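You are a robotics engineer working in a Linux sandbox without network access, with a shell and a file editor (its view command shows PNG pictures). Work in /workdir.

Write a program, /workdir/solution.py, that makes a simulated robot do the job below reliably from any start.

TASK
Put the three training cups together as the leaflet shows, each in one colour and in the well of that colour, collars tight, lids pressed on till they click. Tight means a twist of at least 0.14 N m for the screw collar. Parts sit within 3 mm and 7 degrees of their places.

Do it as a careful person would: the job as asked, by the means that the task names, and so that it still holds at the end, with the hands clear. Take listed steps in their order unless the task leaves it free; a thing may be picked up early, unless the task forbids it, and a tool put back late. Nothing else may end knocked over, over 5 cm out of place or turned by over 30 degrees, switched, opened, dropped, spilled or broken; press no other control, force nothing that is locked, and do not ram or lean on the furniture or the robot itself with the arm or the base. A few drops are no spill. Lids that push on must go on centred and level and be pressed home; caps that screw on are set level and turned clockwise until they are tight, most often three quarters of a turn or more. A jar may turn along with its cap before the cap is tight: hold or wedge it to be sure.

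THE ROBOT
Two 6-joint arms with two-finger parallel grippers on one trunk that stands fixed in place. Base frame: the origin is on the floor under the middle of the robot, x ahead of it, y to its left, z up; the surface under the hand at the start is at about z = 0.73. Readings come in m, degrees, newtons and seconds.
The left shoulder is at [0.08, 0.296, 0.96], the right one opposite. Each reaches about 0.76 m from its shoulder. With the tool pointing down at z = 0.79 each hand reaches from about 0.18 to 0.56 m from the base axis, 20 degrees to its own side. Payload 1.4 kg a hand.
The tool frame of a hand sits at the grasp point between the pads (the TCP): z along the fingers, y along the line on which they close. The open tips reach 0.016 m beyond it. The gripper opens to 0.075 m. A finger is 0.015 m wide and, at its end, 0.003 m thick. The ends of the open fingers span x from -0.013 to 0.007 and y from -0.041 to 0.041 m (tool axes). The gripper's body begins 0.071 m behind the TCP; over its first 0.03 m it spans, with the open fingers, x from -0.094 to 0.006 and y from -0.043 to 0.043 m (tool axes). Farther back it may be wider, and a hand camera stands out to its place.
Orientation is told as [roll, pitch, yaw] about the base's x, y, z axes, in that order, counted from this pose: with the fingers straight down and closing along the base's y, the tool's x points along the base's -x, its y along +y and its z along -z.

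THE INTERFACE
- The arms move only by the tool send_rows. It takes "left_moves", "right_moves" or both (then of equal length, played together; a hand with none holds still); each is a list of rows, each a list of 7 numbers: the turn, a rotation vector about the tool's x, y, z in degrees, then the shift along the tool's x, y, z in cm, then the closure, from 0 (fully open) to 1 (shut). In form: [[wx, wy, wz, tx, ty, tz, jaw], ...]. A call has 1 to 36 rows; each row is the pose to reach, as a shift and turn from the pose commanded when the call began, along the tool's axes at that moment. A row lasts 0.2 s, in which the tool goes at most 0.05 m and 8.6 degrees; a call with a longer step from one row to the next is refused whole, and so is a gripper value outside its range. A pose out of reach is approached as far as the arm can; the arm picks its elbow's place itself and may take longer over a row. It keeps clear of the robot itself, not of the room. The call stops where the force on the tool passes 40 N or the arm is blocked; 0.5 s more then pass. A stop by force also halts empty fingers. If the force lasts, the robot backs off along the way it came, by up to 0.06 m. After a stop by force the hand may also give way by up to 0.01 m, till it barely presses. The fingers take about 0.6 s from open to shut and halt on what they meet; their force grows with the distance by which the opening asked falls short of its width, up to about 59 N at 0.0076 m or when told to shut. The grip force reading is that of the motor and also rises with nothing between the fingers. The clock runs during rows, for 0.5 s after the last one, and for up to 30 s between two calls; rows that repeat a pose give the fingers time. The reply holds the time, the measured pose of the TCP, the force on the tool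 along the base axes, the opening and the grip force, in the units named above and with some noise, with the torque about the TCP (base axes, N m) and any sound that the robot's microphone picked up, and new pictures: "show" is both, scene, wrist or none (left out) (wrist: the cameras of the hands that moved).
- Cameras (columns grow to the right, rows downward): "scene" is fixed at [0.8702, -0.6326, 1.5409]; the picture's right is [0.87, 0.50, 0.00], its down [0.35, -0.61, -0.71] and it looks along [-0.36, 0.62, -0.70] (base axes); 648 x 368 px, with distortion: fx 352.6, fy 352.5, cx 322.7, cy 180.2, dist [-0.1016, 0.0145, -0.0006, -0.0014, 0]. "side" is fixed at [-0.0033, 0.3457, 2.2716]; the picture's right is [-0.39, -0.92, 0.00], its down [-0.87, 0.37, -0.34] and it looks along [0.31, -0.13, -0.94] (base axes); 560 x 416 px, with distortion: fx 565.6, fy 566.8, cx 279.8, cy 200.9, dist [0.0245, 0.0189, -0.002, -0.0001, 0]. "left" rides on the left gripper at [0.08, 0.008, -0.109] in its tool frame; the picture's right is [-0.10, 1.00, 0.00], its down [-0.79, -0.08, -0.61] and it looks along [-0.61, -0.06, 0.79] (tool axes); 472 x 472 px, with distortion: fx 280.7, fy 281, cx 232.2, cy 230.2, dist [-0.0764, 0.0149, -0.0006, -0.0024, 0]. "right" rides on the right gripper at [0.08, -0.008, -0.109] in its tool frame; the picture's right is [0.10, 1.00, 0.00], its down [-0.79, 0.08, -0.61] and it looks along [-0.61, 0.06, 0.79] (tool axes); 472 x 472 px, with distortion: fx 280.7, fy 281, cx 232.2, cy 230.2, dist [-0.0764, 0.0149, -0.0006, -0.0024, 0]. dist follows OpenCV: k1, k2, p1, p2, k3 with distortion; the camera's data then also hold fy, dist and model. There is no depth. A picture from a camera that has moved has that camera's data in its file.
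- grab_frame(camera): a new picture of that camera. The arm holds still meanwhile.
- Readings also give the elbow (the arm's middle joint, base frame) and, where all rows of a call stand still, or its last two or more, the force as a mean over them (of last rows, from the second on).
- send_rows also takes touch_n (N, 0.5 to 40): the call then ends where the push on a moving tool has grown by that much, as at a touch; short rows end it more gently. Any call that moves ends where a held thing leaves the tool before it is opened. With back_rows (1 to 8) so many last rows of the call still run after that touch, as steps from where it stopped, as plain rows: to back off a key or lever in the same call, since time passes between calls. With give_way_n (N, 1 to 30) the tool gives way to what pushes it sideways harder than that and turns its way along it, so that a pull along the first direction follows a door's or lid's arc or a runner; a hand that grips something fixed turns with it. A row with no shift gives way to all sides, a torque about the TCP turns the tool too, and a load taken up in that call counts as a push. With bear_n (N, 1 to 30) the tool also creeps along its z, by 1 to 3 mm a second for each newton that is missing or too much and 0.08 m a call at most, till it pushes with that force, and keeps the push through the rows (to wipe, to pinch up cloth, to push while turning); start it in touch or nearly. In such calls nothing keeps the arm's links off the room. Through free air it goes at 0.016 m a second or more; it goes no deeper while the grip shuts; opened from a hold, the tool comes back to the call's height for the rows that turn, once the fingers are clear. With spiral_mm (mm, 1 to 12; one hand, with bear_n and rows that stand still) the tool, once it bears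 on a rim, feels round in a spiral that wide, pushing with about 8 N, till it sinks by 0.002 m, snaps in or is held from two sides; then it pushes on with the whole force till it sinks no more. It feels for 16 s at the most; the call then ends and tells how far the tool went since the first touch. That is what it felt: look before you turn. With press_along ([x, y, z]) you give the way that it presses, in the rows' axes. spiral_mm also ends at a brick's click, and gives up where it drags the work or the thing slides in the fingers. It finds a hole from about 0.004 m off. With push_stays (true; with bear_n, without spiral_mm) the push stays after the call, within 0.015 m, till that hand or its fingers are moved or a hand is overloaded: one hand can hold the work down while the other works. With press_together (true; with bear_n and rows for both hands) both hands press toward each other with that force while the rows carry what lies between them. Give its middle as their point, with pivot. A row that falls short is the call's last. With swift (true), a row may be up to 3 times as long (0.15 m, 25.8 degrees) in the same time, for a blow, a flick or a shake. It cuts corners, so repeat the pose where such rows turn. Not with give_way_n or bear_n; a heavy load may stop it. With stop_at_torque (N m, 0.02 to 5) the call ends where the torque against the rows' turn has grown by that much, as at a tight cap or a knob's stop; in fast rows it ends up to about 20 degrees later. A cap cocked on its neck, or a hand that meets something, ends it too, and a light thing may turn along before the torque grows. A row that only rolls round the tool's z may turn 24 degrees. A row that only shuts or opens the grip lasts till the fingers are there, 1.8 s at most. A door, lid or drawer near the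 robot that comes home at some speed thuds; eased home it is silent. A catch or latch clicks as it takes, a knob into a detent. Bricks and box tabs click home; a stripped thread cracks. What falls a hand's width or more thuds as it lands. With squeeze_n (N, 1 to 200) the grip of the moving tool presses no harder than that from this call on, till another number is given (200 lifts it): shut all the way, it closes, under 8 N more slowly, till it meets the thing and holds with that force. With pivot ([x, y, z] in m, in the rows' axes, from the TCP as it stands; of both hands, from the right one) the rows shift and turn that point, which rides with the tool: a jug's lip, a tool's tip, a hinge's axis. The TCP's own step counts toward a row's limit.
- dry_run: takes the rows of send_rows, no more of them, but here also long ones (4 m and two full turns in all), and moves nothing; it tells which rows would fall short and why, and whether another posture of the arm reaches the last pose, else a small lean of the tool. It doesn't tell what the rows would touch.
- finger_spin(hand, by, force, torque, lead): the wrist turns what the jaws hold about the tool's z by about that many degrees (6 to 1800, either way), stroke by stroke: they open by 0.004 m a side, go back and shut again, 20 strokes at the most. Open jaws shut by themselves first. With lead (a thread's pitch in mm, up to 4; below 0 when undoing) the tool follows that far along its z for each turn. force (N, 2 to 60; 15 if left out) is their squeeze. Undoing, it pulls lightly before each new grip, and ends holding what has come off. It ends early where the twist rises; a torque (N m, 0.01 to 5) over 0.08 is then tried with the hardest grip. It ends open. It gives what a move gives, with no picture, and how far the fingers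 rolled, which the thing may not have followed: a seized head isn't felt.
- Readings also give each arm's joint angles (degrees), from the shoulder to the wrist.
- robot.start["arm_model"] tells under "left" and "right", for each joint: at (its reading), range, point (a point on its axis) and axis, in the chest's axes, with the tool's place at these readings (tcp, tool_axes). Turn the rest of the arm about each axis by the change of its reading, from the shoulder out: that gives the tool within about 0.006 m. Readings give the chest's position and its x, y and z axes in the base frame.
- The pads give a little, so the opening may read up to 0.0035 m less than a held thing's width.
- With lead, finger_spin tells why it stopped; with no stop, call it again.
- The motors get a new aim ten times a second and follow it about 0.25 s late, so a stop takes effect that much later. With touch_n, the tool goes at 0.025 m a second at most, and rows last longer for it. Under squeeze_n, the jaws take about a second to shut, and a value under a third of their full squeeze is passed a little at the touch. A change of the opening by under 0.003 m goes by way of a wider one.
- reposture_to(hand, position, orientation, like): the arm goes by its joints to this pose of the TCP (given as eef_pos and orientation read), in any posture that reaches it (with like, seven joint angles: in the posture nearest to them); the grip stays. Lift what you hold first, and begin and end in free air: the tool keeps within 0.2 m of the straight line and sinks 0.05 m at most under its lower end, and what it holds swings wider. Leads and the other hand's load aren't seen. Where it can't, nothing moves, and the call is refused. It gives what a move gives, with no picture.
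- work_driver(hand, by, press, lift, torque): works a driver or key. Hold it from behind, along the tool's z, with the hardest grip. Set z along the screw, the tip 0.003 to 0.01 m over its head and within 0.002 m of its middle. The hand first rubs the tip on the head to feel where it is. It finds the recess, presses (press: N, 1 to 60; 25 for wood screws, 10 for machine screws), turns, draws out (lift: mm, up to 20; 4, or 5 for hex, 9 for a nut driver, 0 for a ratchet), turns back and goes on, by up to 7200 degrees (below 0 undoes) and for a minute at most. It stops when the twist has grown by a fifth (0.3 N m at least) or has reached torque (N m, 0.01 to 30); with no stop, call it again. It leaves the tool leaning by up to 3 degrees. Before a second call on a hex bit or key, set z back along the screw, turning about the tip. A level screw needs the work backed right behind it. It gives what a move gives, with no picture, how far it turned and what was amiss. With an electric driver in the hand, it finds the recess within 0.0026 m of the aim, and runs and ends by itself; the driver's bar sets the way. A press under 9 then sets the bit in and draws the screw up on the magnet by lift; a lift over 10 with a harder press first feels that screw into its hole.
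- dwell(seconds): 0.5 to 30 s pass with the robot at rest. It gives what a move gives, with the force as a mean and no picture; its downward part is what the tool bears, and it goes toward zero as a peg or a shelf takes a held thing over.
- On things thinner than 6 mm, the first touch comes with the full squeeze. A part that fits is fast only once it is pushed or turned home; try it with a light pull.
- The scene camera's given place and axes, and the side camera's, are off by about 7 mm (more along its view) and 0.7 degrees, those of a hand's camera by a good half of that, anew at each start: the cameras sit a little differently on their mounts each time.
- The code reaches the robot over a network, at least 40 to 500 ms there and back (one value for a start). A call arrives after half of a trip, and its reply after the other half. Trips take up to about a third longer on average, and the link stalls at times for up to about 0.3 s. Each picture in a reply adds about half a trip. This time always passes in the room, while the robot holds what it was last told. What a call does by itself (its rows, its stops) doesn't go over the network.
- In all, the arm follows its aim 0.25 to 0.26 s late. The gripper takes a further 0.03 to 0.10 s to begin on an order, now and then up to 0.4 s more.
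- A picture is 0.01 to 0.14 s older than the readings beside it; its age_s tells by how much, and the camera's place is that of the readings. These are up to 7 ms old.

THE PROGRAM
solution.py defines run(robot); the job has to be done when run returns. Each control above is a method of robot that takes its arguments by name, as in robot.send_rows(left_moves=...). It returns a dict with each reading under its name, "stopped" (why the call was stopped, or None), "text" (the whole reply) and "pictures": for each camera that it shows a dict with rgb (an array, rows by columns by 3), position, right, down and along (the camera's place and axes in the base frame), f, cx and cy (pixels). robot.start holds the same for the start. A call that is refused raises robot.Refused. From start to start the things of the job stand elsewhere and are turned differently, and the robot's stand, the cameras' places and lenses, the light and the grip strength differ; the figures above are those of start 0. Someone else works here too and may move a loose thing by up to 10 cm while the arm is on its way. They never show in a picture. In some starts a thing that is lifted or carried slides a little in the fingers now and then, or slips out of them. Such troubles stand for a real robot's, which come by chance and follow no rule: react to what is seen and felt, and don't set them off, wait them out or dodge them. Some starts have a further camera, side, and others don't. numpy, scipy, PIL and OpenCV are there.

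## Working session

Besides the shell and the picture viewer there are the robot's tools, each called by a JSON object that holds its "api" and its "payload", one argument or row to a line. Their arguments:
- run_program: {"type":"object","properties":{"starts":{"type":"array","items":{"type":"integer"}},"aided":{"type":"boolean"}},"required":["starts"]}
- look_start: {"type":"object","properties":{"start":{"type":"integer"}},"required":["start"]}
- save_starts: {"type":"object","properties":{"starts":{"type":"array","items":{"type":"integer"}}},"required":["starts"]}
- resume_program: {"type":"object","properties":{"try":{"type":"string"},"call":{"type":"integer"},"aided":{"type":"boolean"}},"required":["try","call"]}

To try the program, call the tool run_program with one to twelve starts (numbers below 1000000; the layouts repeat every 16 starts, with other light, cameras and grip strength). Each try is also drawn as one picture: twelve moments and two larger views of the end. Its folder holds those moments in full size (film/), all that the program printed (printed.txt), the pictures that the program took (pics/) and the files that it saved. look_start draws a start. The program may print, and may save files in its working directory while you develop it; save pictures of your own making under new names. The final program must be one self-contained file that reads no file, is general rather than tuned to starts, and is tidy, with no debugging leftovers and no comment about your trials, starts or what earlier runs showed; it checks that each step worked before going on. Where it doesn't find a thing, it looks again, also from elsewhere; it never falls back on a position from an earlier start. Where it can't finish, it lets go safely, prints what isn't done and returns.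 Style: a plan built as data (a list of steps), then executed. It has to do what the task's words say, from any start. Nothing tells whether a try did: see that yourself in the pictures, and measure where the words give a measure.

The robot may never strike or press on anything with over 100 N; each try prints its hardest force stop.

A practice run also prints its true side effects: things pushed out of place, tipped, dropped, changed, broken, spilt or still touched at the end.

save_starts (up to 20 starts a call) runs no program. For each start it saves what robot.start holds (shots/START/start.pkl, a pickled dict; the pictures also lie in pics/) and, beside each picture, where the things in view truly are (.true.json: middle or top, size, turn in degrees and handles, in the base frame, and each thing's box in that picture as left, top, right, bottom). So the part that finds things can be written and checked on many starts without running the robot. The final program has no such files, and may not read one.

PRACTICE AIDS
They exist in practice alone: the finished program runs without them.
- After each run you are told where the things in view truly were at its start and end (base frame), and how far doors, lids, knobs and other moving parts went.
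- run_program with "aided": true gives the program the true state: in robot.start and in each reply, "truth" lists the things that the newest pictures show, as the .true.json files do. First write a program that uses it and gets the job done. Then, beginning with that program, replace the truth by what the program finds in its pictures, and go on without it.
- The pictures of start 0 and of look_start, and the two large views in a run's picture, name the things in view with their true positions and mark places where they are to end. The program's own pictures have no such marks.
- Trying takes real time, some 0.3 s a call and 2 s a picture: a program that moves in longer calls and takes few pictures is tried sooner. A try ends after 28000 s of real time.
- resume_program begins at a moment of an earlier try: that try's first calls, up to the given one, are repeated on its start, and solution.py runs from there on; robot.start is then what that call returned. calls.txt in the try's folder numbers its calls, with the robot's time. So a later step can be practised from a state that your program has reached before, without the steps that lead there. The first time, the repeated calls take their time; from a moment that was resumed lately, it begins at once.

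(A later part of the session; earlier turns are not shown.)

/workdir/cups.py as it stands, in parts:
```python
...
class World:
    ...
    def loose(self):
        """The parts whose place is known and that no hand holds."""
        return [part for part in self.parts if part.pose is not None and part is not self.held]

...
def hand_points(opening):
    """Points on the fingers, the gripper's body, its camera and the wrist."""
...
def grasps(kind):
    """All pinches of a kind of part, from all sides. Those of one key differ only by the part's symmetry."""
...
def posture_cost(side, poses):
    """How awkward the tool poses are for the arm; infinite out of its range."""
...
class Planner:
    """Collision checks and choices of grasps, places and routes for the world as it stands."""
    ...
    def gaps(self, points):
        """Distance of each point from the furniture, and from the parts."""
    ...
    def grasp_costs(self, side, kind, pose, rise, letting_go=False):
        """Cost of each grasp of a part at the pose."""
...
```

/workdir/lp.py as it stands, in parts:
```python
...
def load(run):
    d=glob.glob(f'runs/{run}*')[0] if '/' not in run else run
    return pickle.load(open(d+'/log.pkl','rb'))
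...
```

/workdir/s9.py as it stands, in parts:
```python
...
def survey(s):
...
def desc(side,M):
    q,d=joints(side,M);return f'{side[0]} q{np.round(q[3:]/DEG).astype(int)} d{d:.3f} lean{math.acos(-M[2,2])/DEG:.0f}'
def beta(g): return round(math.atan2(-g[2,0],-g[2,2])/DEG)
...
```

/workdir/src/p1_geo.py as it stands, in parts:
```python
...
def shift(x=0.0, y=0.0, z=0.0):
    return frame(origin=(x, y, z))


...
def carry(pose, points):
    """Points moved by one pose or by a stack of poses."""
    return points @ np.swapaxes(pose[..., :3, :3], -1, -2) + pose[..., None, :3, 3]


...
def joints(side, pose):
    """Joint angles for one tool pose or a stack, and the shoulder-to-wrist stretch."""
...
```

```bash
cd /workdir && export OMP_NUM_THREADS=1 OPENBLAS_NUM_THREADS=1 && cat > s10.py <<'E'
from s9 import *
def why(w,p,ign=()):
    P=Planner(w,p,*ign);o=grasps(p.kind)
    for side in SIDES:
        M=p.pose@o.poses
        pc=posture_cost(side,M);st=joints(side,M)[1]
        pb=posture_cost(side,M@shift(z=-STANDOFF));pr=posture_cost(side,shift(z=.02)@M)
        ok=np.isfinite(pc);ok2=ok&np.isfinite(pb)&np.isfinite(pr)
        fx=np.zeros(len(M));lo=fx.copy()
        for i in np.flatnonzero(ok):
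            f,l=P.gaps(carry(M[i],hand_points(round(o.openings[i],3))));fx[i]=f.min();lo[i]=l.min()
        print(side,'minstretch %.3f'%st.min(),'reach',ok.sum(),ok2.sum(),'fixed ok',(ok2&(fx>.0015)).sum(),'loose ok',(ok2&(fx>.0015)&(lo>.0015)).sum(),'final',np.isfinite(P.grasp_costs(side,p.kind,p.pose,.02)).sum())
        sc=np.where(ok2,np.minimum(fx,lo),-1)
        for i in np.argsort(-sc)[:3]:
            if sc[i]>=0: print('    ',desc(side,M[i]),'b',beta(o.poses[i]),'w%.0f'%(o.widths[i]*1000),'fx%.1f lo%.1f'%(fx[i]*1000,lo[i]*1000),np.round(M[i][:3,3],3))
for s,xy in (('20',(.694,.088)),('26',(.658,-.046)),('29',(.567,.085)),('28',(.691,-.012)),('30',(.734,-.123))):
    w=survey(s);p=min(w.loose()[1:],key=lambda p:np.linalg.norm(p.pose[:2,3]-xy));print('==',s,p,np.round(p.pose[:3,3],3),np.round(p.pose[:3,2],2),'holder',np.round(w.board[:3,3],3))
    why(w,p)
    print('  -- alone');why(w,p,w.parts[1:])
E
python3 s10.py
```

```text
== 20 pink ring [0.694 0.088 0.758] [0.59 0.74 0.33] holder [0.458 0.041 0.741]
left minstretch 0.375 reach 340 291 fixed ok 4 loose ok 0 final 0
     l q[  21  107 -109] d0.467 lean33 b -95 w8 fx1.5 lo1.4 [0.638 0.102 0.764]
     l q[  18  113 -108] d0.466 lean37 b -100 w8 fx1.5 lo1.3 [0.637 0.102 0.764]
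     l q[40 93 62] d0.502 lean26 b 85 w8 fx1.2 lo1.2 [0.637 0.101 0.763]
right minstretch 0.454 reach 41 39 fixed ok 0 loose ok 0 final 0
     r q[-62 107 -65] d0.484 lean93 b 149 w8 fx0.0 lo1.5 [0.628 0.085 0.751]
     r q[-54 100 -52] d0.463 lean84 b 148 w8 fx0.0 lo1.1 [0.629 0.085 0.752]
     r q[-43  89 -41] d0.456 lean76 b 145 w8 fx0.0 lo0.6 [0.629 0.084 0.752]
  -- alone
left minstretch 0.375 reach 340 291 fixed ok 4 loose ok 0 final 0
     l q[  21  107 -109] d0.467 lean33 b -95 w8 fx1.5 lo1.4 [0.638 0.102 0.764]
     l q[  18  113 -108] d0.466 lean37 b -100 w8 fx1.5 lo1.3 [0.637 0.102 0.764]
     l q[40 93 62] d0.502 lean26 b 85 w8 fx1.2 lo1.2 [0.637 0.101 0.763]
right minstretch 0.454 reach 41 39 fixed ok 0 loose ok 0 final 0
     r q[-62 107 -65] d0.484 lean93 b 149 w8 fx0.0 lo1.5 [0.628 0.085 0.751]
     r q[-54 100 -52] d0.463 lean84 b 148 w8 fx0.0 lo1.1 [0.629 0.085 0.752]
     r q[-43  89 -41] d0.456 lean76 b 145 w8 fx0.0 lo0.6 [0.629 0.084 0.752]
== 26 teal ring [ 0.658 -0.046  0.767] [-0.16 -0.88  0.44] holder [0.513 0.14  0.741]
left minstretch 0.397 reach 236 207 fixed ok 2 loose ok 2 final 0
     l q[ 30  45 -65] d0.504 lean53 b 115 w8 fx2.0 lo1.7 [ 0.612 -0.011  0.761]
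     l q[ 36  50 -66] d0.508 lean49 b 110 w8 fx1.9 lo1.7 [ 0.612 -0.011  0.761]
     l q[ 31  89 -57] d0.500 lean33 b 80 w8 fx0.4 lo17.1 [ 0.609 -0.014  0.763]
right minstretch 0.380 reach 384 345 fixed ok 1 loose ok 1 final 1
     r q[ 41  98 -64] d0.506 lean27 b -55 w8 fx1.6 lo19.5 [ 0.609 -0.02   0.764]
     r q[ 34  93 -66] d0.496 lean29 b -50 w8 fx1.2 lo20.6 [ 0.609 -0.021  0.764]
     r q[ 28  87 -67] d0.487 lean31 b -45 w8 fx0.7 lo21.4 [ 0.609 -0.022  0.763]
  -- alone
left minstretch 0.397 reach 236 207 fixed ok 2 loose ok 2 final 0
     l q[ 30  45 -65] d0.504 lean53 b 115 w8 fx2.0 lo1.7 [ 0.612 -0.011  0.761]
     l q[ 36  50 -66] d0.508 lean49 b 110 w8 fx1.9 lo1.7 [ 0.612 -0.011  0.761]
     l q[ 31  89 -57] d0.500 lean33 b 80 w8 fx0.4 lo17.1 [ 0.609 -0.014  0.763]
right minstretch 0.380 reach 384 345 fixed ok 1 loose ok 1 final 1
     r q[ 41  98 -64] d0.506 lean27 b -55 w8 fx1.6 lo19.5 [ 0.609 -0.02   0.764]
     r q[ 34  93 -66] d0.496 lean29 b -50 w8 fx1.2 lo20.6 [ 0.609 -0.021  0.764]
     r q[ 28  87 -67] d0.487 lean31 b -45 w8 fx0.7 lo21.4 [ 0.609 -0.022  0.763]
== 29 pink ring [0.567 0.085 0.767] [-0.3   0.85  0.43] holder [0.447 0.038 0.741]
left minstretch 0.294 reach 482 427 fixed ok 12 loose ok 8 final 3
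     l q[ 60 101 -43] d0.504 lean14 b -65 w8 fx5.6 lo6.1 [0.524 0.05  0.766]
     l q[ 49  97 -45] d0.487 lean14 b -60 w8 fx5.3 lo6.1 [0.524 0.051 0.766]
     l q[ 41  93 -46] d0.471 lean16 b -55 w8 fx4.7 lo5.5 [0.523 0.052 0.765]
right minstretch 0.345 reach 327 286 fixed ok 18 loose ok 15 final 8
     r q[ 50  94 111] d0.492 lean14 b -65 w8 fx5.6 lo6.1 [0.524 0.05  0.766]
     r q[ 45  89 109] d0.485 lean15 b -70 w8 fx5.2 lo6.2 [0.524 0.05  0.766]
     r q[ 41  83 108] d0.480 lean18 b -75 w8 fx4.9 lo6.5 [0.524 0.049 0.766]
  -- alone
left minstretch 0.294 reach 482 427 fixed ok 12 loose ok 8 final 3
     l q[ 60 101 -43] d0.504 lean14 b -65 w8 fx5.6 lo6.1 [0.524 0.05  0.766]
     l q[ 49  97 -45] d0.487 lean14 b -60 w8 fx5.3 lo6.1 [0.524 0.051 0.766]
     l q[ 41  93 -46] d0.471 lean16 b -55 w8 fx4.7 lo5.5 [0.523 0.052 0.765]
right minstretch 0.345 reach 327 286 fixed ok 18 loose ok 15 final 8
     r q[ 50  94 111] d0.492 lean14 b -65 w8 fx5.6 lo6.1 [0.524 0.05  0.766]
     r q[ 45  89 109] d0.485 lean15 b -70 w8 fx5.2 lo6.2 [0.524 0.05  0.766]
     r q[ 41  83 108] d0.480 lean18 b -75 w8 fx4.9 lo6.5 [0.524 0.049 0.766]
== 28 spout [ 0.691 -0.012  0.739] [0.47 0.04 0.88] holder [0.47  0.044 0.741]
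left minstretch 0.471 reach 38 34 fixed ok 0 loose ok 0 final 0
     l q[-67 101  11] d0.485 lean99 b 125 w16 fx0.0 lo0.7 [ 0.698 -0.009  0.764]
     l q[-61 118   2] d0.494 lean97 b 125 w16 fx0.0 lo1.5 [ 0.698 -0.011  0.765]
     l q[-64 118  -1] d0.504 lean102 b 130 w16 fx0.0 lo1.3 [ 0.698 -0.011  0.764]
right minstretch 0.462 reach 48 38 fixed ok 2 loose ok 2 final 0
     r q[  9 105  12] d0.509 lean57 b 85 w16 fx7.1 lo4.1 [ 0.698 -0.012  0.771]
     r q[ 0 86  8] d0.499 lean58 b 85 w16 fx1.9 lo2.7 [ 0.699 -0.015  0.771]
     r q[-58 127 -11] d0.501 lean97 b 125 w16 fx0.0 lo1.5 [ 0.698 -0.011  0.765]
  -- alone
left minstretch 0.471 reach 38 34 fixed ok 0 loose ok 0 final 0
     l q[-67 101  11] d0.485 lean99 b 125 w16 fx0.0 lo0.7 [ 0.698 -0.009  0.764]
     l q[-61 118   2] d0.494 lean97 b 125 w16 fx0.0 lo1.5 [ 0.698 -0.011  0.765]
     l q[-64 118  -1] d0.504 lean102 b 130 w16 fx0.0 lo1.3 [ 0.698 -0.011  0.764]
right minstretch 0.462 reach 48 38 fixed ok 2 loose ok 2 final 0
     r q[  9 105  12] d0.509 lean57 b 85 w16 fx7.1 lo4.1 [ 0.698 -0.012  0.771]
     r q[ 0 86  8] d0.499 lean58 b 85 w16 fx1.9 lo2.7 [ 0.699 -0.015  0.771]
     r q[-58 127 -11] d0.501 lean97 b 125 w16 fx0.0 lo1.5 [ 0.698 -0.011  0.765]
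== 30 teal collar [ 0.734 -0.123  0.741] [ 0.43 -0.02  0.9 ] holder [0.517 0.095 0.741]
left minstretch 0.555 reach 0 0 fixed ok 0 loose ok 0 final 0
right minstretch 0.460 reach 92 76 fixed ok 0 loose ok 0 final 0
     r q[-51 130  -6] d0.495 lean90 b 115 w52 fx0.0 lo1.4 [ 0.732 -0.121  0.753]
     r q[-58 112   1] d0.472 lean90 b 115 w52 fx0.0 lo1.0 [ 0.732 -0.123  0.753]
     r q[-68  94   6] d0.470 lean96 b 120 w52 fx0.0 lo1.3 [ 0.732 -0.125  0.752]
  -- alone
left minstretch 0.555 reach 0 0 fixed ok 0 loose ok 0 final 0
right minstretch 0.460 reach 92 76 fixed ok 0 loose ok 0 final 0
     r q[-51 130  -6] d0.495 lean90 b 115 w52 fx0.0 lo1.6 [ 0.732 -0.121  0.753]
     r q[-58 112   1] d0.472 lean90 b 115 w52 fx0.0 lo30.0 [ 0.732 -0.123  0.753]
     r q[-68  94   6] d0.470 lean96 b 120 w52 fx0.0 lo30.0 [ 0.732 -0.125  0.752]
```

```bash
cd /workdir && ls runs/017_start0 runs/017_start0/pics runs/017_start0/film | head -60; tail -5 runs/017_start0/calls.txt; cat runs/017_start0/printed.txt | tail -5; cat solution.py; df -h . | tail -1; free -m
```

```text
runs/017_start0:
calls.txt
film
film.png
log.pkl
out.txt
pics
printed.txt
solution.py

runs/017_start0/film:
00_463s.png
01_489s.png
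02_489s.png
03_516s.png
04_548s.png
05_578s.png
06_578s.png
07_611s.png
08_644s.png
09_679s.png
10_679s.png
11_695s.png

runs/017_start0/pics:
327_right.json
327_right.png
343_right.json
343_right.png
362_right.json
362_right.png
380_right.json
380_right.png
392_right.json
392_right.png
404_right.json
404_right.png
406_right.json
406_right.png
415_right.json
415_right.png
426_right.json
426_right.png
428_right.json
428_right.png
431_right.json
431_right.png
433_right.json
433_right.png
435_right.json
435_right.png
437_right.json
437_right.png
439_right.json
439_right.png
441_right.json
441_right.png
443_right.json
443_right.png
445_right.json
387 691.2 s grab_frame
388 693.0 s send_rows
389 693.2 s grab_frame
390 694.7 s send_rows
391 695.0 s grab_frame
import sys,os
sys.path.insert(0,'/workdir/dev')
from y import *
SURVEY=[(-8,.33,.97,10,0),(25,.33,.97,10,-25),(22,.49,.93,27,10),(-8,.50,.93,27,-20),(-36,.52,.93,30,15),(-42,.36,.97,12,25)]
def run(robot):
    rb=Log(robot);T_={}
    def note(r):
        for t in r.get('truth',[]): T_[t['name'],round(t['centre'][0],2),round(t['centre'][1],2)]=t
    note(robot.start)
    def jgo(a,M,**k):
        q0=ik(a.h,a.cmd)[0];q1=ik(a.h,M)[0];n=int(np.abs(q1-q0).sum()/7)+2
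        for lo in range(0,n,36):
            Ms=[fk(a.h,q0+(q1-q0)*(i+1)/n) for i in range(lo,min(n,lo+36))];rows=[]
            for X in Ms:
                Dl=inv(a.cmd)@X;rows.append([*map(float,vr(Dl[:3,:3])/D),*map(float,Dl[:3,3]*100),0])
            r=rb.send_rows(**{a.h+'_moves':rows},**(k if lo+36>=n else {}));a.cmd=a.read() if r['stopped'] else Ms[-1]
        note(r)
    def polar(h,az,r,z,p,w): g=SG[h];return T(tool(g*(az+w),p),[.06+r*math.cos(az*D),g*(.3+r*math.sin(az*D)),z])
    try:
        A={h:Arm(rb,h) for h in SG}
        for h in SG: jgo(A[h],polar(h,25,.33,.97,10,0))
        for h in SG:
            for v in SURVEY: jgo(A[h],polar(h,*v),show='wrist')
            jgo(A[h],polar(h,25,.33,.97,10,0))
        for h in SG:
            for t in sorted(T_.values(),key=lambda t:t['centre'][1]):
                c=t['centre']
                if (c[1]>0)!=(h=='left') or 'holder' in t['name']: continue
                a=math.degrees(math.atan2(c[1]-.3*SG[h],c[0]-.06))
                for p in range(10,70,3):
                    M=T(tool(a,p),[c[0],c[1],max(t['foot_top_z'][1]+.05,.83)])@T(np.eye(3),[0,0,-.01])
                    if ok(h,M,.5): break
                Mh=T(M[:3,:3],[*(M[:2,3]-.04*np.array([math.cos(a*D),math.sin(a*D)])),.92])
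                jgo(A[h],Mh);jgo(A[h],M,show='wrist');jgo(A[h],Mh)
            jgo(A[h],polar(h,25,.33,.97,10,0))
    finally: rb.save()
/dev/vda        252G  2.2G   79G   3% /
               total        used        free      shared  buff/cache   available
Mem:            3987         192        3899          13          37        3794
Swap:              0           0           0
```

```bash
cd /workdir && python3 - <<'E'
import pickle,glob,re,collections
C=collections.Counter();K=set()
for f in glob.glob('runs/*/log.pkl'):
    L=pickle.load(open(f,'rb'))
    for n,k,r in L:
        K|=set(r)
        if r.get('stopped'): C['STOP '+re.sub(r'[-\d.]+','#',r['stopped'])]+=1
        for l in r.get('text','').split('\n'):
            if not re.match(r'(left_|right_|chest|time_s|(left|right) joints allow)',l): C[re.sub(r'[-\d.]+','#',l)[:230]]+=1
for k,v in C.most_common(): print(v,k)
print(K)
print(L[3][2]['text'])
print({k:(v if k!='rgb' else v.dtype) for k,v in list(L[0][2]['pictures']['left'].items())})
E
cat runs/018_start17/pics/003_*.json | head -40
```

```text
192 taken
62 stops so far: #, the hardest at # N
17 stops so far: #
5 STOP stopped in row # (right hand): the torque grew by the amount asked; the commanded pose is now the measured one
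5 stopped in row # (right hand): the torque grew by the amount asked; the commanded pose is now the measured one
5 STOP stopped in row # (right hand): the force on the tool passed its limit at # N (the readings are from after the stop); the commanded pose is now the measured one
5 stopped in row # (right hand): the force on the tool passed its limit at # N (the readings are from after the stop); the commanded pose is now the measured one
2 STOP stopped in row # (right hand): the arm was blocked; the commanded pose is now the measured one
2 stopped in row # (right hand): the arm was blocked; the commanded pose is now the measured one
2 left hand out of reach, approached as far as the arm can: row # (row #: the arm can't take that pose from this posture; short by # m and # degrees)
1 STOP stopped in row # (right hand): the held thing left the tool; the commanded pose is now the measured one
1 stopped in row # (right hand): the held thing left the tool; the commanded pose is now the measured one
1 heard: snap
1 heard: thud
1 right hand out of reach, approached as far as the arm can: row # (row #: the arm would meet the robot's body; short by # m and # degrees)
{'left_contact_force', 'heard', 'stopped in row 1 (right hand)', 'taken', 'right_contact_force', 'right_elbow', 'truth', 'left_joint angles', 'right_grip_force', 'text', 'right_orientation', 'arm_model', 'right hand out of reach, approached as far as the arm can', 'stopped in row 10 (right hand)', 'chest axes', 'left_grip_force', 'left_elbow', 'left_gripper_width', "left joints allow a turn about the tool's z of", 'stopped', 'stops so far', "right joints allow a turn about the tool's z of", 'left_mean force', 'stopped in row 3 (right hand)', 'right_eef_pos', 'pictures', 'stopped in row 2 (right hand)', 'right_mean force',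 'time_s', 'stopped in row 4 (right hand)', 'left_eef_pos', 'left_orientation', 'stopped in row 6 (right hand)', 'right_gripper_width', 'left hand out of reach, approached as far as the arm can', 'right_wrist_torque', 'right_joint angles', 'left_wrist_torque', 'chest position'}
time_s: 8.0
left_eef_pos: [0.385, 0.2555, 0.9696]
left_orientation: [-0.1, -10.0, -7.4]
left_contact_force: [-0.7, 0.4, -1.1]
left_wrist_torque: [0.01, 0.0, 0.01]
left_gripper_width: 0.0749
left_grip_force: 0.1
left_joint angles: [7.7, 12.6, 0.0, 92.0, 65.5, 89.9, 0.3]
left_elbow: [0.1367, 0.2906, 1.2182]
right_eef_pos: [0.355, -0.44, 0.9701]
right_orientation: [-0.1, -9.6, -24.7]
right_contact_force: [-1.4, 0.1, -2.0]
right_wrist_torque: [0.02, 0.02, 0.0]
right_gripper_width: 0.0749
right_grip_force: 0.2
right_joint angles: [-25.3, 12.6, 0.0, 91.9, 65.9, 90.0, -0.6]
right_elbow: [0.1298, -0.3329, 1.2207]
left joints allow a turn about the tool's z of: [120.0, -120.0]
chest position: [-0.0, -0.0001, 0.9602]
chest axes: [[1.0, 0.0, 0.0], [0.0, 1.0, 0.0], [0.0, 0.0, 1.0]]
{'position': array([0.1667, 0.4862, 1.0749]), 'right': array([0.0942, 0.9955, 0.0111]), 'down': array([ 0.7884, -0.0813,  0.6098]), 'along': array([ 0.6079, -0.0486, -0.7926]), 'f': 280.7, 'cx': 232.2, 'cy': 230.2, 'fy': 281.0, 'dist': array([-0.0764,  0.0149, -0.0006, -0.0024,  0.    ]), 'model': 'radial', 'age_s': 0.078, 'rgb': dtype('uint8')}cat: 'runs/018_start17/pics/003_*.json': No such file or directory
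```

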